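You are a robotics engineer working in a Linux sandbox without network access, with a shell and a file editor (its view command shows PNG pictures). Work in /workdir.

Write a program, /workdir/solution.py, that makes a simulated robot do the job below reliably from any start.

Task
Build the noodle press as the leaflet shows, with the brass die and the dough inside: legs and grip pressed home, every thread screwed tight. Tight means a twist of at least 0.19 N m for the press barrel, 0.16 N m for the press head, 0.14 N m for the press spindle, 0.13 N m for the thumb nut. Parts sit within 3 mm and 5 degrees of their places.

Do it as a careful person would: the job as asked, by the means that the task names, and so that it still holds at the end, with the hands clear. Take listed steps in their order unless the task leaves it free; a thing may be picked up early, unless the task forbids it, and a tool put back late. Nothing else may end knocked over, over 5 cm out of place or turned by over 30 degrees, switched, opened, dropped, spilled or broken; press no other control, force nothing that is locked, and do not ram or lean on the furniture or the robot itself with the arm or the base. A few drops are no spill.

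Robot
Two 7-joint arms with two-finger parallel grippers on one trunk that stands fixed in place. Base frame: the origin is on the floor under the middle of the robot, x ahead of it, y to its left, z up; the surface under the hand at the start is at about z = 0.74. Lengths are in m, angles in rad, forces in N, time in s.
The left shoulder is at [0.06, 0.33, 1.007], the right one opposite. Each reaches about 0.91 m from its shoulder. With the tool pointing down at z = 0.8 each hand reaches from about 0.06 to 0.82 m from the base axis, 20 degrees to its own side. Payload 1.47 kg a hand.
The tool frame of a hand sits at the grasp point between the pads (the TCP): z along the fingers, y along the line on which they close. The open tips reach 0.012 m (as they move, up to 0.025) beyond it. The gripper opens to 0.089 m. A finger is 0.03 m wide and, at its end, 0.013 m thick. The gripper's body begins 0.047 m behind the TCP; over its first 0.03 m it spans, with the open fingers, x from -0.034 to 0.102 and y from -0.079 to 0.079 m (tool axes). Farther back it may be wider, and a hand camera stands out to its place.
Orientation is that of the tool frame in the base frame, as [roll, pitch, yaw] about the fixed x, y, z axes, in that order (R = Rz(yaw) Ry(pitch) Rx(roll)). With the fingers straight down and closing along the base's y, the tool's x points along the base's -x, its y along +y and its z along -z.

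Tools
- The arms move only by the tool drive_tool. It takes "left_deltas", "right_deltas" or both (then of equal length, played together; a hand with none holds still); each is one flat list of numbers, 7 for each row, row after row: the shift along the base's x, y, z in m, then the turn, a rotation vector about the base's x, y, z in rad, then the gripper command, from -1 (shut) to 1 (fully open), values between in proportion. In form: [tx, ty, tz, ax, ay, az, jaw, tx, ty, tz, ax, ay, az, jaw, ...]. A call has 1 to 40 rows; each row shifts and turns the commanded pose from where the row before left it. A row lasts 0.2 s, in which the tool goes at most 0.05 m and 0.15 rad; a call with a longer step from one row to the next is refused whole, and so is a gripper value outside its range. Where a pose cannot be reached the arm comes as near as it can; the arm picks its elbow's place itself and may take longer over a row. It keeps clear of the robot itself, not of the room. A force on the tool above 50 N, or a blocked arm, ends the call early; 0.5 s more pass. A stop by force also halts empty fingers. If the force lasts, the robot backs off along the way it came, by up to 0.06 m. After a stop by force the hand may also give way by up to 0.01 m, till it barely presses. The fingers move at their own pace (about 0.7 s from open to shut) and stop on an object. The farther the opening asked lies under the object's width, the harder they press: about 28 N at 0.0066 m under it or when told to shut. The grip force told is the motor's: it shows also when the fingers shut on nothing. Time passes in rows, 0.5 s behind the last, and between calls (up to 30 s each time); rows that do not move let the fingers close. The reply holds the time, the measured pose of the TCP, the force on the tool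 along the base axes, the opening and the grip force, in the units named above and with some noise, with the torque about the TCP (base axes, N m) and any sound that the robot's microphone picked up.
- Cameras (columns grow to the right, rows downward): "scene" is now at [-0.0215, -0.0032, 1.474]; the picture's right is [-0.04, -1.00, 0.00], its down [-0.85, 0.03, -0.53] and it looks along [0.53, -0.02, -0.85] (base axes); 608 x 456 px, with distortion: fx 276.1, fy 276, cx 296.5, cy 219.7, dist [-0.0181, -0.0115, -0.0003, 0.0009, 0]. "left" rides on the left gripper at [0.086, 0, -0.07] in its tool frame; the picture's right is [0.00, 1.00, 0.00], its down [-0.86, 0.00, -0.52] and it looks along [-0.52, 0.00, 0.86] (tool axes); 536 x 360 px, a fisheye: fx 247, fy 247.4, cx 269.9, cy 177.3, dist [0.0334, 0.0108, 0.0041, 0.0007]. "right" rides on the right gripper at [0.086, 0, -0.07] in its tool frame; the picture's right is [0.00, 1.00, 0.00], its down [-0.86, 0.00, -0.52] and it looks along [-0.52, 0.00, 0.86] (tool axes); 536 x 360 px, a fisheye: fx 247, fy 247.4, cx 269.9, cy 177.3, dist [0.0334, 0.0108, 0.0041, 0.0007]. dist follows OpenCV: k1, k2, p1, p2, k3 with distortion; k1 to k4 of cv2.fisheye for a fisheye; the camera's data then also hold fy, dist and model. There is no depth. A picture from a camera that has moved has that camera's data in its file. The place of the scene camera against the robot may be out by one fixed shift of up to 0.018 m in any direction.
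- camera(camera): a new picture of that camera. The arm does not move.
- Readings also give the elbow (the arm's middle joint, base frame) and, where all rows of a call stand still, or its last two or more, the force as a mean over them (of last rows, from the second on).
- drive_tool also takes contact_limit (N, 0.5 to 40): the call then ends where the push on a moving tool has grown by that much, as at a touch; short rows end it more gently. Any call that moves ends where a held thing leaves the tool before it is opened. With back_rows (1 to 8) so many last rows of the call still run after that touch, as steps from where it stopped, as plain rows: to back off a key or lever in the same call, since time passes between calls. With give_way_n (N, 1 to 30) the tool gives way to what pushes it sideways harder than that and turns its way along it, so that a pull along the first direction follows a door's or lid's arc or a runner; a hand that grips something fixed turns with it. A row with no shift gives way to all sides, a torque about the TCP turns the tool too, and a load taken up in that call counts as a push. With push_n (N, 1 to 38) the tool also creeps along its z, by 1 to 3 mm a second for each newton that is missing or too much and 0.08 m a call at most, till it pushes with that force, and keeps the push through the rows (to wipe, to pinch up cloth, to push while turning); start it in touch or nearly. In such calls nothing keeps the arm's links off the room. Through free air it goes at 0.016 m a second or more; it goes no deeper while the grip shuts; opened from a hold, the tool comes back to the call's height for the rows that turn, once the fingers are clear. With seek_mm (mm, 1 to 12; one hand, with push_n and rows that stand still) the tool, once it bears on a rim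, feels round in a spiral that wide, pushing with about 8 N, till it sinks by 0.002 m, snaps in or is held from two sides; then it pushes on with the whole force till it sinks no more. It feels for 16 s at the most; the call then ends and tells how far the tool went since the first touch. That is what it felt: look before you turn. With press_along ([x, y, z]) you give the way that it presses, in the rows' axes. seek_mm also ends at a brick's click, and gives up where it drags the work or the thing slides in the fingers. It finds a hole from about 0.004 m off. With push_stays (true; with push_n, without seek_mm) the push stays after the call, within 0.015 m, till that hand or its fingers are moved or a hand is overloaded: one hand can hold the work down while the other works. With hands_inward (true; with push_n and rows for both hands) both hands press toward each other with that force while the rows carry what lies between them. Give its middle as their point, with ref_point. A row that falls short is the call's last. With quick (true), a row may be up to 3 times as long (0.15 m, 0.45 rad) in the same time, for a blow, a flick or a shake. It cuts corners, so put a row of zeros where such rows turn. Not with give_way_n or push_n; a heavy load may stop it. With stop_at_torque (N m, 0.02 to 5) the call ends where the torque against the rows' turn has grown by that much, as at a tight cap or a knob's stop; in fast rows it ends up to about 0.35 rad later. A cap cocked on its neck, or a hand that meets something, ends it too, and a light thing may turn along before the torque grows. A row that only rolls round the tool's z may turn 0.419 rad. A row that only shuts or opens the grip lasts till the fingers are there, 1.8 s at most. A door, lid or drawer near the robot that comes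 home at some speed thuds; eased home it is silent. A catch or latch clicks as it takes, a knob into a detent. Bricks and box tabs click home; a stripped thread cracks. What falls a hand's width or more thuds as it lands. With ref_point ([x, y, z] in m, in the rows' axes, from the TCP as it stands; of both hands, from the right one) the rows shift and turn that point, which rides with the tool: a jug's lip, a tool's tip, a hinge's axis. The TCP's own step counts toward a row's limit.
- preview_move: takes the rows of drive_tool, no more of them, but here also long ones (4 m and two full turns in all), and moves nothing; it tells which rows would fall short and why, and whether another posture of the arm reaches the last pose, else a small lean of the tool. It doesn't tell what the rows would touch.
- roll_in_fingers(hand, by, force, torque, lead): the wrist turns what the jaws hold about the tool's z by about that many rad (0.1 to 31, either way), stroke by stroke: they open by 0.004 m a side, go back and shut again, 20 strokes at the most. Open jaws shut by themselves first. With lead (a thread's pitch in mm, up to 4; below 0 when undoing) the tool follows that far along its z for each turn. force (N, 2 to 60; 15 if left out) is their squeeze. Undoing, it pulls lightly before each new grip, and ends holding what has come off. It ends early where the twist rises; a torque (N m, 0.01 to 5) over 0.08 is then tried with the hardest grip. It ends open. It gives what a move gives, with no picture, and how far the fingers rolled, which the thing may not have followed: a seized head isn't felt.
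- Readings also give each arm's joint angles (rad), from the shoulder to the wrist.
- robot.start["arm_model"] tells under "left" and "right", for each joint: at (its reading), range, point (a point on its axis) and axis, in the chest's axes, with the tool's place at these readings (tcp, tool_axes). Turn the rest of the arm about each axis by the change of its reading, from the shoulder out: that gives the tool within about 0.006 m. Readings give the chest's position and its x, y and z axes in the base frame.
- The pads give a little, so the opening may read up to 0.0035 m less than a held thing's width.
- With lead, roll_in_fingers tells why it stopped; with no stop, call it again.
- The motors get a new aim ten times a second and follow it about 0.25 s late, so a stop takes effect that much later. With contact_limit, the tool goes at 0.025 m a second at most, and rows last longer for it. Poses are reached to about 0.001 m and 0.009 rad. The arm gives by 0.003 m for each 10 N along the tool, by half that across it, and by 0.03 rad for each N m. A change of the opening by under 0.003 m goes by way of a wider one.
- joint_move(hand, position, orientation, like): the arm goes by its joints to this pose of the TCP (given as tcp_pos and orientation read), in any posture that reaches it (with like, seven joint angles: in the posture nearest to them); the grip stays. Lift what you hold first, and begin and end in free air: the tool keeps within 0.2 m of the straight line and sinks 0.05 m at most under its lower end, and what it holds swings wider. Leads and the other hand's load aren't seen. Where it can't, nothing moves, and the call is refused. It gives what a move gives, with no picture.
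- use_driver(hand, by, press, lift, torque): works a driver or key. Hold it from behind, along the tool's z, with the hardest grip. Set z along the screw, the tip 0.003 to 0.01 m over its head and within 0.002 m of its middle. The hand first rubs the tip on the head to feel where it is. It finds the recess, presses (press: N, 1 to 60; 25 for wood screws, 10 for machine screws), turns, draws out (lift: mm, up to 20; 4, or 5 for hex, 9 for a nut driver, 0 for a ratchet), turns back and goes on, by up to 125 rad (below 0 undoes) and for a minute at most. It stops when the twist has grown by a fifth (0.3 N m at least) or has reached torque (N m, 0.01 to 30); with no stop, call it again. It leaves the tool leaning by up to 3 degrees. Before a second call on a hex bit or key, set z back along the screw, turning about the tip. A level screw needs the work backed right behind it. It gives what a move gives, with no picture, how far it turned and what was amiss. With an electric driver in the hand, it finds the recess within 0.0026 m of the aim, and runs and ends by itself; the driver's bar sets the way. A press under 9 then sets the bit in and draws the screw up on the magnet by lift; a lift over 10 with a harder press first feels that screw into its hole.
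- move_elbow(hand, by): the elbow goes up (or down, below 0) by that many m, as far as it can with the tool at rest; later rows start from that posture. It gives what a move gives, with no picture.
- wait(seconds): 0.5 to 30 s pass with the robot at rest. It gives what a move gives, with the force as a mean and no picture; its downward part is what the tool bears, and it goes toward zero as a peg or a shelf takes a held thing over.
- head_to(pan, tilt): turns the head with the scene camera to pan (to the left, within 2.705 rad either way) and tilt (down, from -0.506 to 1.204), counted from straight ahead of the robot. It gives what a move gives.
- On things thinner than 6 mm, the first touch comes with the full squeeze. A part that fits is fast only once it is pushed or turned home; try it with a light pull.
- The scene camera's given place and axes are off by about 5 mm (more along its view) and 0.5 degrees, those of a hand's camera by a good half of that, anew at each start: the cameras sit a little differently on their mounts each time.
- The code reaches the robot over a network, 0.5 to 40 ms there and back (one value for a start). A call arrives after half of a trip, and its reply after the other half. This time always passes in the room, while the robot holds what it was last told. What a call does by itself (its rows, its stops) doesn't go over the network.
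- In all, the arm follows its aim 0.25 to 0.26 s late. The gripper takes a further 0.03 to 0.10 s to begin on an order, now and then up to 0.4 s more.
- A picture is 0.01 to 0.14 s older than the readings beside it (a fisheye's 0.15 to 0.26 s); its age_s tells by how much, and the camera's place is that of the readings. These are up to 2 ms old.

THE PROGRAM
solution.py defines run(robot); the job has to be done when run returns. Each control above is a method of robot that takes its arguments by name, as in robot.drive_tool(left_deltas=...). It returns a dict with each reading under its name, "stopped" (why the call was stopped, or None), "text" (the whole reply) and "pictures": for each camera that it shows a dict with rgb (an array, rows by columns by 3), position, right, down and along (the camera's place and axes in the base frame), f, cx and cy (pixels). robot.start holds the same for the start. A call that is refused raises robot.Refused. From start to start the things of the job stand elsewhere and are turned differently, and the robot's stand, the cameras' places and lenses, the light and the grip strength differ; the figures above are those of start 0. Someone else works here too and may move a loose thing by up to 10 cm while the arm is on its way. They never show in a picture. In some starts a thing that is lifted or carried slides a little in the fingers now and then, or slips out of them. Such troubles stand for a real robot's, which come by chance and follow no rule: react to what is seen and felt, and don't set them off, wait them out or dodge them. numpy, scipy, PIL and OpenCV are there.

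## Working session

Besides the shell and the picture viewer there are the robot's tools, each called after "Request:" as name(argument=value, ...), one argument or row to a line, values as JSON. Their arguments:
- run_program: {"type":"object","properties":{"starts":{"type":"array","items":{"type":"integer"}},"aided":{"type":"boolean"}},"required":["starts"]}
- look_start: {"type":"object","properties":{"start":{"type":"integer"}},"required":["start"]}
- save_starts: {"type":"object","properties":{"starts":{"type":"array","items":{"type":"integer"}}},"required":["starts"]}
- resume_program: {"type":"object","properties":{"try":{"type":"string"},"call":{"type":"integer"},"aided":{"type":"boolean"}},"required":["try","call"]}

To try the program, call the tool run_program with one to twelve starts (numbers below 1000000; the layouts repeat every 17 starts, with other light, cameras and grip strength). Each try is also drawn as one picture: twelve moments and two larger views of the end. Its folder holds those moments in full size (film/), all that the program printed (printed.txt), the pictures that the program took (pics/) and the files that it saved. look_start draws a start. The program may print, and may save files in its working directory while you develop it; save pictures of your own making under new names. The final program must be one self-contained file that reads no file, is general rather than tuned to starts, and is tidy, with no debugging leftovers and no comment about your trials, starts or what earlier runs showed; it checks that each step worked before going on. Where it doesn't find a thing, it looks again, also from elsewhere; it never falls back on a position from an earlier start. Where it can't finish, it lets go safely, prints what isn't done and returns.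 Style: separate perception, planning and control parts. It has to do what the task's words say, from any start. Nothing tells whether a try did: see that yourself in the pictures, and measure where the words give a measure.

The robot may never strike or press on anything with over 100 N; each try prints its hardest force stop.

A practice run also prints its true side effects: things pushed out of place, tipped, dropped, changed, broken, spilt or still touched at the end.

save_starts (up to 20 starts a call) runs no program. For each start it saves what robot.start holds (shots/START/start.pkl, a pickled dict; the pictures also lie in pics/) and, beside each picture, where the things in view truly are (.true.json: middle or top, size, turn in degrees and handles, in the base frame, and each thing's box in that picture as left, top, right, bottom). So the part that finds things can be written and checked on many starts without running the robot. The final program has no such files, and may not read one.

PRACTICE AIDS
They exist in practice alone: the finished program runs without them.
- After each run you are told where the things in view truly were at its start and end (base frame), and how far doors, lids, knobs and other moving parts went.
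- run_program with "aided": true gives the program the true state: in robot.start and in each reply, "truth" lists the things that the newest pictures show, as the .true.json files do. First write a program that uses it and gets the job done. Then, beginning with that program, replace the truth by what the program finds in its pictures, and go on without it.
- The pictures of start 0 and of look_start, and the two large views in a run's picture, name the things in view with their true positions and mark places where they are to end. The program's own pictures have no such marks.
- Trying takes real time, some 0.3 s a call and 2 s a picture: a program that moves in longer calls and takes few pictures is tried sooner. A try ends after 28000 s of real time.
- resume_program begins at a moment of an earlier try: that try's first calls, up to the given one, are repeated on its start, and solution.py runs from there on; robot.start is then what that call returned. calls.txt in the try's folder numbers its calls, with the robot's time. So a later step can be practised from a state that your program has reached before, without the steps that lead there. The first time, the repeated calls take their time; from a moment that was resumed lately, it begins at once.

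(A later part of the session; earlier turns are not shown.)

```bash
cd /workdir; cat src/30_table.py src/32_search.py src/34_world.py
```

```text
TABLE = 0.74


def level_grid(low, high, cell, height):
    """Points on a level; rows run along x and columns along y."""
    x, y = np.meshgrid(np.arange(low[0], high[0], cell), np.arange(low[1], high[1], cell), indexing="ij")
    return np.dstack([x, y, np.full(x.shape, height)])


def colour_map(views, colours, points):
    """How much of the views that show these points show one of these colours there."""
    total = weight = 0.0
    for view in views:
        pixels = view.project(points)
        steep = unit(view.camera.p - points)[..., 2] ** 2
        seen = view.sample(view.open_pixels, pixels, cv2.BORDER_CONSTANT) * steep
        total = total + seen * sum(view.sample(view.chance(colour), pixels) for colour in colours)
        weight = weight + seen
    return total / (weight + 0.1)


def fit_slab(shape, views, points, mask, foot):
    """The body of a long box whose top face is the largest patch of the mask."""
    labels, count = ndimage.label(ndimage.binary_opening(mask, iterations=2))
    if not count:
        return None
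    patch = points[labels == 1 + np.bincount(labels.ravel())[1:].argmax()][:, :2]
    centre, sides, degrees = cv2.minAreaRect((patch / MM).astype(np.float32))
    if abs(max(sides) * MM / (2 * shape.high[1]) - 1) > 0.25:
        return None
    yaw = wrap(math.radians(degrees + 90 * (sides[0] > sides[1])), math.pi)
    body = Body(shape, Pose([centre[0] * MM, centre[1] * MM, foot], yaw_turn(yaw)))
    refine([([body], views, STANDING)], reaches=(4, 4, 3, 3, 2, 1.5, 1))
    return body


def find_board(views):
    points = level_grid((0.1, -0.75), (0.95, 0.8), 0.004, TABLE + BOARD.height)
    return fit_slab(BOARD, views, points, colour_map(views, ("green", "leaf"), points) > 0.4, TABLE)


def find_rack(views, board):
    points = board.pose.apply(level_grid(BOARD.low, BOARD.high, 0.003, BOARD.height + RACK.height))
    mask = ndimage.binary_closing(colour_map(views, ("brown", "table"), points) > 0.55, iterations=3)
    return fit_slab(RACK, views, points, mask, board.top[2])


def find_clutter(views, board):
    """Points on the outer faces of what stands round the board: the leaflet behind it and the tray beside it."""
    cell, faces = 0.008, []
    local = level_grid((-0.3, -0.6), (0.5, 0.7), cell, 0.0)
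    points = board.pose.apply(local)
    behind = (local[..., 0] > BOARD.high[0]) & (local[..., 1] > BOARD.low[1] - 0.02)
    for colours, where, height, slope in ((("white",), behind, 0.28, 2.7), (("blue",), local[..., 0] < 1, 0.08, 8.0)):
        mask = ndimage.binary_closing((colour_map(views, colours, points) > 0.5) & where, iterations=3)
        mask = ndimage.binary_opening(ndimage.binary_fill_holes(mask), iterations=3)
        tops = np.minimum(ndimage.distance_transform_edt(mask) * cell * slope, height)
        lows = ndimage.minimum_filter(tops, 3)
        faces += [points[mask] + (lows + share * (tops - lows))[mask][:, None] * UP for share in (0.1, 0.4, 0.7, 1.0)]
    return np.vstack(faces)



def orientations(shape, tilts, step=0.35):
    """The orientations at these tilts that look different from one another."""
    spins = np.arange(0, shape.period - 0.01, step * 0.75) if shape.period > 2 else [0.0]
    for tilt in tilts:
        count = max(1, round(2 * math.pi * math.sin(tilt) / step))
        for bearing in np.arange(count) * 2 * math.pi / count:
            for spin in spins:
                yield yaw_turn(bearing) @ turn([0, tilt, 0]) @ yaw_turn(spin)


def nudged(body):
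    """Copies of a body to start fits from; one with arms is also turned a little, as like edges lie side by side."""
    angles = (0.0, -0.09, 0.09) if body.shape in (COLLAR, CRANK) else (0.0,)
    return [Body(body.shape, body.pose.turned(turn(angle * body.pose.axis), body.middle)) for angle in angles]


def depth_picture(view, body):
    """How far from the camera the body is at each pixel; infinite beside it."""
    points = body.points()
    pixels = np.round(view.project(points)).astype(int)
    distances = np.linalg.norm(points - view.camera.p, axis=1)
    inside = ((pixels >= 0) & (pixels < view.size)).all(1)
    depth = np.full(view.size[::-1], np.inf, np.float32)
    if inside.any():
        np.minimum.at(depth, (pixels[inside, 1], pixels[inside, 0]), distances[inside])
        gaps = math.ceil(1.2 * body.shape.spacing * view.focal[0] / distances[inside].min())
        depth = cv2.dilate(cv2.erode(depth, np.ones((2 * gaps + 3,) * 2)), np.ones((2 * gaps + 1,) * 2))
    return depth


def gap_between(body, other):
    if np.linalg.norm(other.middle - body.middle) > 0.25:
        return 1.0
    return cKDTree(other.points()).query(body.points())[0].min() - other.shape.spacing / 2


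class Patch:
    """What one view shows round a spot, on a square grid across the line of sight."""

    def __init__(self, view, evidence, depth, shape, spot, reach):
        self.shape, self.spot, self.cell = shape, spot, max(1.25 * shape.spacing, 2 * MM)
        self.distance = np.linalg.norm(spot - view.camera.p)
        self.axes = swing(UP, (spot - view.camera.p) / self.distance)
        self.half = math.ceil(1.1 * np.linalg.norm(shape.surface() - shape.middle, axis=1).max() / self.cell) + 3
        self.reach = math.ceil(reach / self.cell)
        line = np.arange(-self.half - self.reach, self.half + self.reach + 1) * self.cell
        pixels = view.project(spot + line[:, None, None] * self.axes[:, 0] + line[:, None] * self.axes[:, 1])
        in_front = cv2.remap(depth, pixels.astype(np.float32), None, cv2.INTER_NEAREST) < self.distance - 0.01
        self.evidence = view.sample(evidence, pixels, cv2.BORDER_CONSTANT) * ~in_front
        self.shown = float(np.mean(self.evidence != 0))

    def template(self, R):
        """Positive over the part's silhouette and negative in a band round it."""
        local = (self.shape.coloured() - self.shape.middle) @ (R.T @ self.axes)
        cells = np.round(local[:, :2] / (self.cell * (1 + local[:, 2:] / self.distance))).astype(int) + self.half
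        inside = np.zeros((2 * self.half + 1,) * 2, np.uint8)
        inside[tuple(np.clip(cells, 0, 2 * self.half).T)] = 1
        inside = cv2.morphologyEx(inside, cv2.MORPH_CLOSE, np.ones((3, 3)))
        band = cv2.dilate(inside, np.ones((5, 5))) - inside
        return (inside / inside.sum() - band / max(1, band.sum())).astype(np.float32)

    def contrast(self, R, middles):
        """How well the part's colour fills its silhouette and stops at it, with its middle at these places."""
        scores = cv2.matchTemplate(self.evidence, self.template(R), cv2.TM_CCORR)
        local = (middles - self.spot).astype(np.float32) @ self.axes.astype(np.float32)
        cells = local[..., 1::-1] / (self.cell * (1 + local[..., 2:] / self.distance)) + self.reach
        return View.sample(scores, cells, cv2.BORDER_CONSTANT)


class Search:
    """Looks for parts in some views, in what the bodies known so far leave unexplained."""

    CELL = 0.005
    LEVELS = np.arange(0.008, 0.11, 0.01)

    def __init__(self, views, board, clutter, known, near=None):
        self.views, self.board, self.clutter, self.near, self.known = views, board, clutter, near, []
        self.depths = [np.full(view.size[::-1], np.inf, np.float32) for view in views]
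        self.taken = [{} for _ in views]
        self._evidence, self._votes = {}, {}
        for body in known:
            self.explain(body)

    def ground(self):
        """A grid on the table round the board, or round the place that the search is near."""
        low, high = np.array([-0.235, -0.5]), np.array([0.33, 0.5])
        if self.near is not None:
            centre = np.clip(self.board.pose.local(self.near)[:2], low, high)
            low, high = np.maximum(low, centre - 0.16), np.minimum(high, centre + 0.16)
        return self.board.pose.apply(level_grid(low, high, self.CELL, 0.0))

    def free(self):
        return cKDTree(self.clutter[:, :2]).query(self.ground[..., :2])[0] > 0.008

    def sight_lines(self):
        """For each view, the pixels and the distances of the levels over the grid."""
        points = (self.ground + self.LEVELS[:, None, None, None] * UP).reshape(-1, *self.ground.shape[1:])
        return [(view.project(points).astype(np.float32),
                 np.linalg.norm(points - view.camera.p, axis=-1).astype(np.float32)) for view in self.views]

    def explain(self, body):
        self.known.append(body)
        for view, depth, taken in zip(self.views, self.depths, self.taken):
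            own = depth_picture(view, body)
            np.minimum(depth, own, out=depth)
            for colour in lookalikes(body.shape.colour):
                taken[colour] = np.isfinite(own) | taken.get(colour, False)
        self._evidence, self._votes = {}, {}

    def evidence(self, colour):
        """For each view, from -0.5 to 0.5 how each pixel speaks for the colour; 0 where it tells nothing."""
        if colour not in self._evidence:
            self._evidence[colour] = [
                ((view.chance(colour) - 0.5) * view.open_pixels * np.logical_not(taken.get(colour, False)))
                .astype(np.float32) for view, taken in zip(self.views, self.taken)]
        return self._evidence[colour]

    def spots(self, shape, count):
        """Places over which most views agree on the part's colour, in a blob of about its size."""
        if shape.colour not in self._votes:
            total = weight = 0.0
            for evidence, depth, (pixels, distance) in zip(self.evidence(shape.colour), self.depths, self.sight_lines):
                said = View.sample(evidence, pixels, cv2.BORDER_CONSTANT)
                counts = (said != 0) & (cv2.remap(depth, pixels, None, cv2.INTER_NEAREST) > distance - 0.01)
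                counts = counts * (0.3 / np.maximum(distance, 0.2)) ** 2
                total, weight = total + counts * (said + 0.5), weight + counts
            self._votes[shape.colour] = (total / (weight + 0.3)).reshape(len(self.LEVELS), *self.free.shape) ** 2
        plan = self._votes[shape.colour][self.LEVELS < shape.height + 0.035].max(0) * self.free
        blur = 0.22 * (shape.high - shape.low)[:2].min() / self.CELL + 0.4
        blobs = ndimage.gaussian_filter(plan, blur) - 0.7 * ndimage.gaussian_filter(plan, 2 * blur)
        peaks = np.argwhere((blobs == ndimage.maximum_filter(blobs, 5)) & (blobs > 0.03))
        return [self.ground[i, j] for i, j in sorted(peaks, key=lambda peak: -blobs[tuple(peak)])[:count]]

    def nearest_views(self, point, count=6):
        """The numbers of the nearest views that show a point."""
        numbers = [i for i, view in enumerate(self.views) if view.sees(point[None])[0]]
        return sorted(numbers, key=lambda i: np.linalg.norm(self.views[i].camera.p - point))[:count]

    def patches(self, shape, spot, reach):
        return [Patch(self.views[i], self.evidence(shape.colour)[i], self.depths[i], shape, spot, reach)
                for i in self.nearest_views(spot)]

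    def floors(self, places, margin):
        """The lowest and the highest floor within the margin of these places."""
        low, high = np.full((2, len(places)), TABLE)
        for body in [self.board] + self.known:
            local = body.pose.local(places)
            if body.shape is BASE:
                beyond, levels = np.hypot(local[:, 0], local[:, 1]) - BASE.high[0], (0.008, 0.008)
            elif body.shape in (BOARD, RACK):
                beyond = (np.abs(local[:, :2]) - body.shape.high[:2]).max(1)
                levels = (RACK_HOLES if body.shape is RACK else BOARD.height, body.shape.height)
            else:
                continue
            low[beyond < -margin], high[beyond < margin] = body.pose.p[2] + np.array(levels)
        return np.array([low, high])

    def guess(self, shape, spot, span, turns, steps=()):
        """Score and body of the pose near a spot, resting on one of the floors, whose silhouettes fit best.

        The best of the given orientations is then varied by those steps.
        """
        patches = self.patches(shape, spot, span + 0.015)
        if not patches:
            return 0.0, None
        places = spot * [1, 1, 0] + level_grid((-span, -span), (span, span), patches[0].cell, 0.0).reshape(-1, 3)
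        places = places + self.floors(places, 0.025 if steps else 0.004)[..., None] * UP

        def best_place(R):
            middles = places - ((shape.surface() - shape.middle) @ R[2]).min() * UP
            scores = sum(patch.contrast(R, middles) for patch in patches) / (len(patches) + 0.1)
            index = np.unravel_index(scores.argmax(), scores.shape)
            return scores[index], Pose(middles[index] - R @ shape.middle, R)

        score, pose = max(map(best_place, turns), key=lambda pair: pair[0])
        for step in steps if score > 0.15 else ():
            axes = [[math.cos(a), math.sin(a), 0] for a in THIRDS] + [UP] * (shape.period > 2)
            tries = [best_place(turn(sign * step * np.array(axis)) @ pose.R) for axis in axes for sign in (-1, 1)]
            score, pose = max(tries + [(score, pose)], key=lambda pair: pair[0])
        return score, Body(shape, pose)

    def rate(self, body):
        """How well colour and edges together bear a body out, 0 to 1."""
        patches = self.patches(body.shape, body.middle, body.shape.spacing)
        contrast = sum(patch.contrast(body.pose.R, body.middle[None, None])[0, 0] for patch in patches)
        return (contrast / (sum(patch.shown for patch in patches) + 0.1) + body.support) / 2

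    def sharpen(self, body, tie):
        """Fits a body to the edges; gives its rating and itself."""
        body.covers = [other for other in self.known if np.linalg.norm(other.middle - body.middle) < 0.16]
        views = [self.views[i] for i in self.nearest_views(body.middle)]
        refine([([body], views, tie)], reaches=(2.5, 2, 1.5, 1.5, 1, 0.8), coarse=2)
        return self.rate(body), body

    def propped(self, body):
        """Whether the board's edge or another thing could hold the body at a slant."""
        points = body.points()
        beyond = (np.abs(self.board.pose.local(points)[:, :2]) - BOARD.high[:2]).max(1)
        return beyond.min() < 0 < beyond.max() or any(gap_between(body, other) < 0.004 for other in self.known)

    def settle(self, body):
        """The body upright, unless the pictures clearly show it otherwise."""
        shape = body.shape
        span = 0.006 + 0.15 * (shape.high - shape.low).max()
        _, upright = self.guess(shape, body.middle, span, [swing(body.pose.axis, UP) @ body.pose.R])
        options = [self.sharpen(start, STANDING) for start in nudged(upright or body)]
        if shape is BASE:       # its sockets show only by their edges, not in its silhouette
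            views = [self.views[i] for i in self.nearest_views(body.middle, 4)]
            sockets = Body(SOCKETS, options[0][1].pose)
            sockets = best_fit(sockets, spun(sockets.pose, BASE.period, 30), views, TURNING, (2.5, 2, 1.5, 1))
            return self.sharpen(Body(BASE, Pose(options[0][1].pose.p, yaw_turn(sockets.pose.yaw))), STANDING)[1]
        if body.pose.tilt > 1.2 or self.propped(body):
            _, varied = self.guess(shape, body.middle, span, [body.pose.R], (0.25, 0.15, 0.1))
            reversed_ = Body(shape, body.pose.turned(turn(math.pi * unit(np.cross(UP, body.pose.axis))), body.middle))
            for option in [body, varied or body] + [reversed_] * (body.pose.tilt > 1.2):
                rating, option = self.sharpen(Body(shape, option.pose), FREE)
                options += [(rating - 0.025, option)] * (option.pose.tilt > 0.1)
        return max(options, key=lambda pair: pair[0])[1]

    def clashes(self, body):
        points = body.points()
        return any(other.shape is not RACK and np.linalg.norm(other.middle - body.middle) < 0.15 and
                   cKDTree(other.points()).query(points, distance_upper_bound=0.003)[0].clip(0, 1).mean() < 0.7
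                   for other in self.known)

    def candidates(self, shape, tilts, count):
        span = 0.008 + 0.2 * (shape.high - shape.low)[:2].max() + 0.35 * shape.height * math.sin(max(tilts))
        height = 0.01 + shape.middle[2] * math.cos(np.mean(tilts))
        turns, steps = list(orientations(shape, tilts)), (0.2, 0.12) * (max(tilts) > 0)
        guesses = [self.guess(shape, spot + height * UP, span, turns, steps) for spot in self.spots(shape, count)]
        guesses.sort(key=lambda pair: -pair[0])
        return [self.sharpen(body, FREE if steps else STANDING)
                for score, body in guesses[:2 + LOOSE_PARTS.count(shape)] if score > 0.15]

    def find(self, shapes):
        """Bodies for as many of these shapes as can be told; the surest are settled first."""
        missing, found = list(shapes), []
        least = 0.45 if self.near is None else 0.4
        for tilts, needed in (((0.0,), 0.6), ((0.0, 0.35), 0.58), ((0.0, 0.4, 0.8, 1.2, math.pi / 2), least)):
            candidates = [pair for shape in dict.fromkeys(missing)
                          for pair in self.candidates(shape, tilts, 3 + sum(
                              other.colour in lookalikes(shape.colour) for other in missing))]
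            for _, body in sorted(candidates, key=lambda pair: -pair[0]):
                if body.shape in missing and not self.clashes(body) and self.rate(body) > needed:
                    body = self.settle(body)
                    body.sure = body.pose.tilt < 0.02 and self.rate(body) > 0.54
                    missing.remove(body.shape)
                    found.append(body)
                    self.explain(body)
        return found

IN_PLACE = stiffness([0.00015, 0.00015, 0.004], [0.02, 0.02, 0.1])
ON_PARENT = stiffness([0.0007, 0.0007, 1e-5], [1e-4, 1e-4, 0.05])
PROPPED = stiffness([0.005, 0.005, 1e-4], [0.02, 0.02, 0.02])
AS_GRASPED = stiffness([0.001] * 3, [0.01] * 3)
LOOSELY_FITTED = (DISH, DIE, DOUGH, PISTON, CRANK, GRIP)      # these do not tell where the press stands
CRANK_DROOP = 0.17      # until the nut is on, the crank hangs askew on its square


class Trouble(Exception):
    """Something did not go as planned."""


class World:
    """What is known of the table and the things on it."""

    def __init__(self, views):
        """Reads a survey of the table."""
        for mount in {view.mount for view in views}:
            mount.balance([view for view in views if view.mount is mount])
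        self.board = find_board(views)
        self.rack = self.board and find_rack(views, self.board)
        if not self.rack:
            raise Trouble("the board with its rack is not to be seen")
        self.clutter = find_clutter(views, self.board)
        self.press, self.loose = [], []
        self.press = self.search(views).find([BASE])
        if not self.press:
            raise Trouble("the base is not to be seen")
        self.press[0].pose = Pose([*self.press[0].pose.p[:2], self.board.top[2]], yaw_turn(self.press[0].pose.yaw))
        self.calibrate(views, (3, 3, 2, 1.5, 1, 1))
        self.loose = self.search(views).find(self.missing())

    @property
    def bodies(self):
        return [self.rack] + self.press + self.loose

    def fitted(self, shape):
        return next(body for body in self.press if body.shape is shape)

    def loose_parts(self, shape):
        return [body for body in self.loose if body.shape is shape]

    def missing(self):
        shapes = list(LOOSE_PARTS)
        for body in self.press + self.loose:
            shapes.remove(body.shape)
        return shapes

    def on_board(self, points, margin=0.0):
        return (np.abs(self.board.pose.local(points)[..., :2]) < BOARD.high[:2] - margin).all(-1)

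    def search(self, views, without=(), near=None):
        return Search(views, self.board, self.clutter, [body for body in self.bodies if body not in without], near)

    def cover(self, bodies, extra=()):
        """Tells these bodies what may hide them."""
        for body in bodies:
            body.covers = [other for other in self.bodies + list(extra)
                           if other is not body and np.linalg.norm(other.middle - body.middle) < 0.25]

    def calibrate(self, views, reaches=(2.5, 2, 1.5, 1, 1, 0.8, 0.8)):
        """Fits the cameras' mounts together with the places of the things that stand upright."""
        mounts = list(dict.fromkeys(view.mount for view in views))
        standing = [body for body in self.bodies if body.pose.tilt < 0.02]
        self.cover(standing)
        refine([([body], views, STANDING) for body in [self.board] + standing], reaches, mounts)

    def confirm(self, body, views):
        """Whether a loose part still lies about where it was; its pose is measured anew."""
        search, standing = self.search(views, [body]), body.pose.tilt < 0.02
        starts = nudged(body) + [standing and search.guess(body.shape, body.middle, 0.01, [body.pose.R])[1]]
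        rating, seen = max((search.sharpen(start, STANDING if standing else PROPPED) for start in starts if start),
                           key=lambda pair: pair[0] + pair[1].support)
        there = rating > 0.33 and seen.support > 0.42 and np.linalg.norm(seen.middle - body.middle) < 0.012
        if there:
            body.pose, body.support = seen.pose, seen.support
        return there

    def revise(self, views):
        """After a new survey: finds the press, and the loose parts that are no longer where they were."""
        if not self.locate_press(views):
            self.find_press(views)
        self.loose = [body for body in self.loose if body.sure and self.confirm(body, views)]
        self.loose += self.search(views).find(self.missing())

    def find_near(self, shape, views, place):
        """Looks for a part in close views of a place, and for those of its neighbours that have gone from theirs."""
        gone = [body for body in self.loose
                if np.linalg.norm(body.middle - place) < 0.1 and not (body.sure and self.confirm(body, views))]
        found = self.search(views, gone, place).find([shape] + [body.shape for body in gone])
        shapes = [body.shape for body in found]
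        for body in gone:
            body.sure = False
            if body.shape in shapes:
                shapes.remove(body.shape)
                self.loose.remove(body)
        for body in found:
            body.sure = np.linalg.norm(body.middle - place) < 0.1
        self.loose += found
        return shape in shapes

    def locate_press(self, views, held=()):
        """Measures where the press stands; false, with nothing changed, if it is not about where it was."""
        frame = [body for body in self.press if body.shape not in LOOSELY_FITTED]
        copies = [Body(body.shape, body.pose) for body in frame]
        self.cover(frame, held)
        for copy, body in zip(copies, frame):
            copy.covers = body.covers
        refine([(copies, views, STANDING)], (2.5, 2, 1.5, 1, 1, 0.8))
        frame[0].support = sum(copy.support * copy.shown for copy in copies) / sum(copy.shown + 1 for copy in copies)
        there = frame[0].support > 0.4 and np.linalg.norm(copies[0].pose.p - frame[0].pose.p) < 0.005
        if there:
            self.move_press(copies[0].pose)
        return there

    def move_press(self, pose):
        old = self.press[0].pose
        change = Pose([*pose.p[:2], old.p[2]], yaw_turn(pose.yaw)) @ Pose(old.p, yaw_turn(old.yaw)).inverse()
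        for body in self.press:
            body.pose = change @ body.pose

    def find_press(self, views):
        """Looks for the base anew; of its three like turns, takes the one at which the parts on it show."""
        old = self.press[0].pose
        found = self.search(views, self.press + self.loose).find([BASE])
        if not found:
            raise Trouble("the base is not to be seen")
        yaw = old.yaw + wrap(found[0].pose.yaw - old.yaw, BASE.period)
        options = []
        for third in THIRDS:
            self.move_press(Pose([*found[0].pose.p[:2], old.p[2]], yaw_turn(yaw + third)))
            self.locate_press(views)
            self.cover(self.press)
            refine([(self.press, views, STANDING)], (0.8,))
            options.append((sum(body.support for body in self.press) + 0.2 * (third == 0), self.press[0].pose))
        self.move_press(max(options, key=lambda option: option[0])[1])

    def seat_of(self, step, views=(), held=()):
        """The pose at which a step's part is to end, measured on its parent in these views."""
        parent = Body(step.parent, self.fitted(step.parent).pose)
        if views:
            self.cover([self.fitted(step.parent)], held)
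            parent.covers = self.fitted(step.parent).covers
            refine([([parent], views, ON_PARENT)], (1.5, 1, 0.8))
        return parent.pose @ step.seat

    def measure_turn(self, body, views, offsets):
        """Measures how a part of the press is turned about its axis, starting from these offsets."""
        self.cover([body])
        seen = best_fit(body, [body.pose @ Pose(R=yaw_turn(offset)) for offset in offsets], views, TURNING)
        body.pose = Pose(body.pose.p, yaw_turn(seen.pose.yaw))

    def measure_fitted(self, body, step, views):
        """The part as the views show it at or over its seat."""
        self.cover([body])
        start = body.pose @ Pose(R=turn([0, CRANK_DROOP * (body.shape is CRANK), 0]))
        heights = np.arange(0, min(step.entry, 0.02) + 0.003, 0.005)
        tries = [Body(body.shape, start.raised(height), body.covers) for height in heights]
        for attempt in tries:
            refine([([attempt], views, FREE if body.shape is DISH else IN_PLACE)], (3, 2, 1.5, 1, 1, 0.8))
        tries[0].support += 0.04
        return max(tries, key=lambda attempt: attempt.support)


def measure_grip(body, grip, view, keen):
    """How a part sits in the fingers, whose pads leave it free only in their plane.

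    One view tells this less well than the grasp did, so only a clear slide counts; with keen, half as much does.
    """
    tool, play = view.tool, 0.06 if body.shape is DISH else 0.01
    tie = stiffness([0.001, 0.0005, 0.002], [play, 0.04, play], tool.R)

    def slid(across, along, angle):
        return tool @ grip.turned(turn([0, angle, 0]), np.array([0, 0, 0.015])).shifted([across, 0, along])

    seen = best_fit(body, [tool @ grip], [view], AS_GRASPED, (1.5, 1, 0.8))
    for slides in [(0, 0, 0)], itertools.product((-0.004, 0, 0.004), (0, 0.005, 0.01), (-0.2, 0, 0.2)):
        other = best_fit(body, itertools.starmap(slid, slides), [view], tie, (4, 3, 2, 1.5, 1, 0.8))
        seen = other if other.support > seen.support + 0.08 else seen
        if seen.support > 0.55:
            break
    measured = tool.inverse() @ seen.pose
    changes = np.r_[(measured.p - grip.p) / [0.0036, 0.0025, 0.003], rotvec(measured.R @ grip.R.T) / 0.125]
    return measured if np.abs(changes).max() > (0.5 if keen else 1) and seen.support > 0.35 else grip
```

```bash
cd /workdir; cat src/42_grasp.py
```

```text
class Pinch:
    """How the fingers take a part, in mm.

    width: the part's width there. tips: the point between the fingertips, from the upright line about which the grasp
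    may be spun. face: the heights between which the pads can bear. room: what the open fingers leave on each side.
    roll: a sideways lean of the hand, for a slanted wall.
    """

    def __init__(self, width, tips, face, room=8, roll=0.0, spins=24, about=(0, 0)):
        self.width, self.tips, self.face = width * MM, np.array(tips, float) * MM, np.array(face, float) * MM
        self.room, self.roll, self.about = room * MM, roll, np.r_[about, 0] * MM
        self.spins = np.arange(spins) * 2 * math.pi / spins


# The first pinch of a part is the one by which it is fitted; the others only get it out of a tight corner.
PINCHES = {
    LEG: [Pinch(17, (0, 0, 26), (30, 68), 9)],
    DISH: [Pinch(4.5, (0, 42.2, 10), (10, 25), 7.5, roll=-0.43)],
    COLLAR: [Pinch(53.4, (0, 0, 9.3), (8, 17), 7)],
    DIE: [Pinch(46.6, (0, 0, 11), (8, 18), 7)],
    BARREL: [Pinch(53.6, (0, 0, 42), (35, 74), 7)],
    DOUGH: [Pinch(38.4, (0, 0, 28), (14, 37))],
    PISTON: [Pinch(15.8, (0, 0, 18), (14, 28))],
    HEAD: [Pinch(31.8, (0, 0, 19), (18, 35))],
    SPINDLE: [Pinch(28, (0, 0, 52), (56.5, 70.5), 9)],
    CRANK: [Pinch(21.8, (6, 0, 2), (0, 11), 7, spins=2), Pinch(11.4, (0, 0, 2), (0, 11), 7, spins=2, about=(32, 0)),
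            Pinch(7.8, (0, 0, 13), (12, 26), 7, spins=8, about=(CRANK_ARM, 0))],
    NUT: [Pinch(25, (0, 0, 5), (3.5, 16), 7)],
    GRIP: [Pinch(21.8, (0, 0, 10), (14, 30), 7)],
}
FITTING_TURN = {COLLAR: COLLAR.period, CRANK: SPINDLE.period}      # the turns after which these fit their seats again
SLENDER = (LEG, SPINDLE)        # these stand poorly on the board, and their long shanks leave room for a leaning hand
LEAST_ROOM = 3.5 * MM


class Grasp:
    """The tool's pose in a part's frame: spun about the part's axis and leaning about the line on which it closes.

    depth and aside shift it along the tool's z and x.
    """

    def __init__(self, shape, pinch, spin=0.0, flip=0, lean=0.0, depth=0.0, aside=0.0, room=None):
        self.shape, self.width, self.spin, self.lean = shape, pinch.width, spin, lean
        self.kind = pinch, flip, lean, depth, aside
        self.opening = pinch.width + 2 * (room or pinch.room)
        R = turn([pinch.roll, lean, 0]) @ yaw_turn(math.pi * flip) @ DOWN
        pivot = np.r_[pinch.tips[:2], pinch.face.mean()] if lean else pinch.tips
        self.tip = tip_reach(pinch.width)
        unspun = Pose(pivot + R @ [aside, 0, depth - self.tip], R)
        self.tool = Pose(pinch.about, yaw_turn(spin)) @ unspun
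        face = unspun.local(pinch.tips * [1, 1, 0] + np.arange(*pinch.face, MM)[:, None] * UP)
        self.hold = MM * np.count_nonzero((np.abs(face[:, 0]) < 0.015) & (face[:, 2] < self.tip))

    def standoff(self):
        """How far back the hand stands when its fingertips are clear of the part."""
        return 0.015 + self.tip - self.tool.local(self.shape.surface())[:, 2].min()

    @property
    def loosened(self):
        """The opening at which the part is let go."""
        return self.width + 0.008


class Move:
    """A planned carry: an arm takes a body with a grasp and brings it to a target pose."""

    def __init__(self, cost, arm, body, grasp, target):
        self.cost, self.arm, self.body, self.grasp, self.target = cost, arm, body, grasp, target
        self.final = False      # whether the target is the body's place in the press


def backed(tool, distance):
    return tool.shifted(-distance * tool.axis)


def cheapest(moves):
    return min((move for move in moves if move), key=lambda move: move.cost, default=None)


def both_ways(*degrees):
    return [sign * math.radians(angle) for angle in degrees for sign in (-1, 1)]


def resting(shape, spot, R):
    """The pose at which a part so turned lies with its middle over a spot and its lowest point on it."""
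    return Pose(spot - R @ shape.middle * [1, 1, 0] - (shape.surface() @ R[2]).min() * UP, R)


class Planner:
    """Chooses hands, grasps and ways."""

    LEANS = both_ways(15, 30, 45, 60)
    STEEPEST = 1.08     # the tool's greatest angle from straight down
    HOVER = 0.02        # a carried part is looked at so far over its seat's entry
    ALL_TURNS = np.arange(24) * math.pi / 12

    def __init__(self, world, arms):
        self.world, self.arms = world, arms
        self.failures = []      # tool poses at which a grasp went wrong
        self.shortfalls = []    # (kinematics, tool pose) where an arm stopped short

    def space(self, arm, without=None, other_parked=True):
        other = next(other for other in self.arms if other is not arm)
        return Space(self.world, arm, other, other.parked_angles if other_parked else other.angles, without)

    def stance_cost(self, space, poses, opening, least_gap):
        """The cost of coming to the first of these tool poses from the others; None where the arm cannot."""
        apart = np.linalg.norm((poses[0].p - space.other_hand)[:2])
        barred = any(kinematics is space.kinematics and np.linalg.norm(tool.p - pose.p) < 0.04 and tool.axis @ pose.axis > 0.95
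                     for (kinematics, tool), pose in itertools.product(self.shortfalls, poses))
        angles = space.kinematics.solve(poses[0]) if apart > 0.2 and not barred else None
        gap = -1.0 if angles is None else min(space.hand_gap(pose, opening) for pose in poses)
        if gap < least_gap:
            return None
        postures = [angles] + [space.kinematics.solve(pose, angles) for pose in poses[1:]]
        if any(posture is None or space.arm_gap(posture) < 0.01 for posture in postures):
            return None
        trunk = min(map(space.trunk_gap, postures))
        if trunk < 0:
            return None
        elbow = max(0.0, 1.4 - min(posture[3] for posture in postures)) + 3 * max(0.0, angles[3] - 2.75)
        wrist = sum(0.05 * angles[[4, 6]] ** 2 + 0.01 * angles[[4, 6]] ** 4) + math.acos(min(1.0, -poses[0].axis[2]))
        failed = sum(np.linalg.norm(tool.p - poses[0].p) < 0.02 and np.linalg.norm(rotvec(tool.R.T @ poses[0].R)) < 0.6
                     for tool in self.failures)
        crowding = 3 * (1 - min(gap, 0.012) / 0.012) ** 2 + 3 * max(0.0, 0.3 - apart) + 30 * max(0.0, 0.04 - trunk)
        return crowding + elbow + wrist + 2 * failed

    def deepest(self, space, body, own, pinch, spin, flip, lean, aside, room):
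        """The grasp of this kind that goes deepest with the fingers clear of everything, or None."""
        for depth in np.arange(10, -7, -2) * MM if lean else np.arange(0, -9, -2) * MM:
            grasp = Grasp(body.shape, pinch, spin, flip, lean, depth, aside, room)
            tool = body.pose @ grasp.tool
            if -tool.axis[2] < math.cos(self.STEEPEST) or abs(tool.R[2, 1]) > 0.4 + abs(pinch.roll):
                return None
            if (grasp.hold >= 0.004 and min(space.hand_height(tool, grasp.width), space.hand_height(tool, grasp.opening)) > MM
                    and space.hand_gap(tool, grasp.opening) > 0.002
                    and not (lean and space.hand_gap(tool, grasp.opening, own) < MM)):
                return grasp
        return None

    def picks(self, space, body, leans, cramped=False):
        """The best grasps, with their costs, by which an arm can take a body up."""
        if np.linalg.norm((body.middle - space.kinematics.shoulder)[:2]) > 0.75 + 0.15 * any(leans):
            return []
        uphill = body.pose.R[2, :2] if body.pose.tilt > 0.02 and body.shape.period < 2 else (1, 0)
        asides, rooms = ((0.0, -0.007, 0.007), (None, LEAST_ROOM)) if cramped else ((0.0,), (None,))
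        own, picks = body.points(), []
        for pinch in PINCHES[body.shape][:None if cramped else 1]:
            for spin, flip, lean, aside, room in itertools.product(
                    pinch.spins + math.atan2(uphill[1], uphill[0]), range(1 + bool(pinch.roll)), leans, asides, rooms):
                grasp = self.deepest(space, body, own, pinch, spin, flip, lean, aside, room)
                if grasp:
                    tool = body.pose @ grasp.tool
                    cost = self.stance_cost(space, [tool, backed(tool, grasp.standoff), tool.raised(0.03)],
                                            grasp.opening, 0.002)
                    if cost is not None:
                        firmness = min(grasp.hold, 0.012) + min(grasp.kind[3], 0) / 2 - abs(aside) / 3
                        picks.append((cost + 0.5 * abs(lean) + 0.8 * bool(room) - 100 * firmness, grasp))
        return sorted(picks, key=lambda pick: pick[0])[:16]

    def carries(self, arm, body, seats, picks, hover, turns, may_drop=0.0):
        """For each seat, the cheapest move of a body there by one of these picks.

        A seat is a pose, and turns are the angles about the upright by which the body may arrive turned from it.
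        """
        space = self.space(arm, body)
        for seat in seats:
            costs, moves = {}, []
            for (cost, grasp), angle in itertools.product(picks, turns):
                angle -= grasp.spin * (len(turns) > 4 and seat.tilt < 0.02 and not body.shape.period > 2)
                target = seat.turned(yaw_turn(angle), seat.apply(body.shape.middle) if may_drop else seat.p)
                tool = target @ grasp.tool
                key = grasp.kind, tuple(np.round(tool.R, 2).ravel()), tuple(np.round(tool.p, 3))
                if key not in costs:
                    drop = max(0.0, MM - space.hand_height(tool, grasp.loosened))
                    tool = tool.raised(drop)
                    fits = -tool.axis[2] > math.cos(self.STEEPEST) and drop <= may_drop
                    costs[key] = drop, self.stance_cost(space, [tool, tool.raised(hover), backed(tool, grasp.standoff)],
                                                        grasp.loosened, 0.0005) if fits else None
                drop, arrival = costs[key]
                if arrival is not None:
                    outward = target.apply(body.shape.middle)[0] - seat.p[0]
                    moves.append(Move(cost + arrival + 200 * drop + 20 * outward * (not may_drop), arm, body, grasp,
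                                      target.raised(drop)))
            yield cheapest(moves)

    def to_press(self, body, step, leans=(0.0,)):
        """A move straight to the step's seat, or None."""
        seat = self.world.seat_of(step).raised(step.rest)
        turns = np.arange(0, 6.28, FITTING_TURN[body.shape]) if body.shape in FITTING_TURN else self.ALL_TURNS
        move = cheapest(next(self.carries(arm, body, [seat], self.picks(self.space(arm, body), body, leans),
                                          step.entry - step.rest + self.HOVER, turns)) for arm in self.arms)
        if move:
            move.final = True
        return move

    def free_spots(self, body, near):
        """Places on the board with room round them, the nearest to a place first."""
        reach = np.linalg.norm((body.shape.surface() - body.shape.middle)[:, :2 + (body.pose.tilt > 0.8)], axis=1).max()
        spots = self.world.board.pose.apply(level_grid((-0.12, -0.36), (0.13, 0.37), 0.02, BOARD.height).reshape(-1, 3))
        others = np.vstack([other.points() for other in self.world.bodies if other is not body])
        room = cKDTree(others[:, :2]).query(spots[:, :2])[0] - reach
        order = np.argsort(np.linalg.norm(spots - near, axis=1) + 4 * np.maximum(0, 0.06 - room))
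        chosen = []
        for spot in spots[order[room[order] > 0.015]]:
            if all(np.linalg.norm(spot - other) > 0.05 for other in chosen):
                chosen.append(spot)
        return chosen[:12]

    def to_board(self, body, R, leans, cramped, onward):
        """A move that sets a body, so turned, on a free spot from which an onward move can be found; or None."""
        seats = [resting(body.shape, spot, R) for spot in self.free_spots(body, self.world.press[0].pose.p)]
        options = [self.carries(arm, body, seats, self.picks(self.space(arm, body), body, leans, cramped),
                                self.HOVER, self.ALL_TURNS[::2], 0.012) for arm in self.arms]
        start = body.pose
        moves = [(move.cost + 0.08 * rank, move) for rank, move in enumerate(map(cheapest, zip(*options))) if move]
        for _, move in sorted(moves, key=lambda pair: pair[0]):
            body.pose = move.target.raised(self.world.board.top[2] - move.target.apply(body.shape.surface())[:, 2].min())
            try:
                if onward():
                    return move
            finally:
                body.pose = start
        return None

    def next_move(self, bodies, step):
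        """The move that brings one of these like parts to the step's seat, or a stage nearer to it; or None."""
        def direct(body):
            return self.to_press(body, step) or body.shape in SLENDER and self.to_press(body, step, self.LEANS)

        def stood_up(body, leans, cramped=False):
            return self.to_board(body, np.eye(3), leans, cramped, lambda: self.to_press(body, step))

        def moved_lying(body):
            return body.pose.tilt > 0.8 and self.to_board(
                body, swing(body.pose.axis, unit(body.pose.axis * [1, 1, 0])) @ body.pose.R, both_ways(75, 90), True,
                lambda: direct(body) or stood_up(body, self.LEANS))

        stages = (lambda body: self.to_press(body, step), direct,
                  lambda body: body.pose.tilt < 0.02 and stood_up(body, [0.0]),
                  lambda body: stood_up(body, [0.0] + self.LEANS),
                  lambda body: body.pose.tilt < 1.3 and stood_up(body, [0.0] + self.LEANS[:6], True), moved_lying)
        return next(filter(None, (stage(body) for stage in stages for body in bodies)), None)

    def spot_for_load(self, arm):
        """A pose on the board at which an arm can put down what it holds, or None."""
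        space, shape = self.space(arm), arm.load.shape
        for spot in self.free_spots(arm.load, arm.pose.p):
            options = []
            for yaw, tilt in itertools.product(self.ALL_TURNS[::2], {0.0, 1.2 * (shape is LEG)}):
                target = resting(shape, spot, yaw_turn(yaw) @ turn(tilt * arm.grip.R[1]))
                tool = arm.tool_for(target)
                drop = max(0.0, MM - space.hand_height(tool, arm.opening))
                cost = self.stance_cost(space, [tool.raised(drop), tool.raised(drop + 0.04)], arm.opening + 0.008, 0.003)
                if cost is not None:
                    options.append((cost + 200 * drop, target.raised(drop)))
            if options:
                return min(options, key=lambda option: option[0])[1]
        return None

    def regrasp(self, body):
        """A move that only takes hold of a body, along its axis."""
        return cheapest(Move(cost, arm, body, grasp, body.pose) for arm in self.arms
                        for cost, grasp in self.picks(self.space(arm, body), body, (0.0,)))

    # Ways through the free room

    def column(self, space, pose, angles, opening, load):
        """Stations (pose, angles, gap) from a pose upward, drawn toward the shoulder where the arm would not reach."""
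        stations = [(pose, angles, space.gap(pose, angles, opening, load))]
        while pose.p[2] < 1.17:
            inward = unit((space.kinematics.shoulder - pose.p) * [1, 1, 0])
            for pull in np.arange(0, 0.06, 0.008):
                higher = pose.shifted(0.025 * UP + pull * inward)
                posture = space.kinematics.solve(higher, angles)
                if posture is not None:
                    break
            else:
                break
            pose, angles, gap = higher, posture, space.gap(higher, posture, opening, load)
            if gap < min(0.003, stations[-1][2] - MM):
                break
            stations.append((pose, angles, gap))
        return stations

    @staticmethod
    def sweep(kinematics, start, end):
        """Poses and angles along the straight line between two postures."""
        count = math.ceil((np.abs(end - start) / [0.035, 0.04, 0.1, 0.05, 0.1, 0.07, 0.17]).max()) + 1
        return [(kinematics.forward(angles)[0], angles) for angles in np.linspace(start, end, count + 1)]

    def route(self, arm, goal, opening):
        """Three lists of stations that lead to a pose: up, across (the ends of straight joint moves), and down."""
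        space, kinematics = self.space(arm, other_parked=False), arm.kinematics
        load = arm.load and arm.grip.apply(arm.load.shape.surface()[::7])
        end = kinematics.solve(goal)
        if end is None:
            raise Trouble("a pose is out of reach")
        start = kinematics.solve(arm.pose, arm.angles)
        rise = self.column(space, arm.pose, arm.angles if start is None else start, arm.opening, load)
        fall = self.column(space, goal, end, opening, load)
        wanted, options = 0.02 if arm.load else 0.03, []

        def rate(ups, across, downs):
            gap = min(across[0][2], across[-1][2])
            for (_, a, _), (_, b, _) in zip(across, across[1:]):
                for pose, angles in self.sweep(kinematics, a, b):
                    if gap > 0.003:
                        gap = min(gap, space.gap(pose, angles, arm.opening, load))
            options.append((gap, (ups, across, downs)))
            return gap

        for level in np.arange(max(rise[0][0].p[2], fall[0][0].p[2]) + MM, 1.22, 0.025):
            ups, downs = ([station for station in column if station[0].p[2] < level] for column in (rise, fall))
            if rate(ups[1:], [ups[-1], downs[-1]], downs[-2::-1]) >= wanted:
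                return options[-1][1]
        folded = (rise[-1][1] + fall[-1][1]) / 2
        folded[1:6] = [-0.3, 0, 1.83, 0, 1.61]
        rate(rise[1:], [rise[-1], (kinematics.forward(folded)[0], folded, 1.0), fall[-1]], fall[-2::-1])
        gap, way = max(options, key=lambda option: option[0])
        if gap < 0.005:
            raise Trouble("there is no free way")
        return way

    def clear_above(self, arm, pose, opening, wanted=0.02):
        """The lowest reachable pose over this one with that much room round the hand, or None."""
        space = self.space(arm)
        inward = unit((arm.kinematics.shoulder - pose.p) * [1, 1, 0])
        for height, pull in itertools.product(np.arange(0, 0.3, 0.02), np.arange(0, 0.1, 0.02)):
            shifted = pose.shifted(height * UP + pull * inward)
            angles = arm.kinematics.solve(shifted)
            if angles is not None and space.gap(shifted, angles, opening) >= wanted:
                return shifted
        return None

    def nearest_arm(self, place):
        return min(self.arms, key=lambda arm: np.linalg.norm(arm.kinematics.shoulder - place))

    def lookouts(self, arm, place, opening):
        """Up to three poses from which an arm's camera sees a place closely from different sides."""
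        bearing = math.atan2(*(place - arm.kinematics.shoulder)[1::-1])
        poses = [self.clear_above(arm, Pose(place + yaw_turn(yaw) @ [-0.025, 0, 0.085], pointing_down(yaw)), opening)
                 for yaw in bearing + math.pi + np.array([-2.1, 0, 2.1])]
        return [pose for pose in poses if pose]
```

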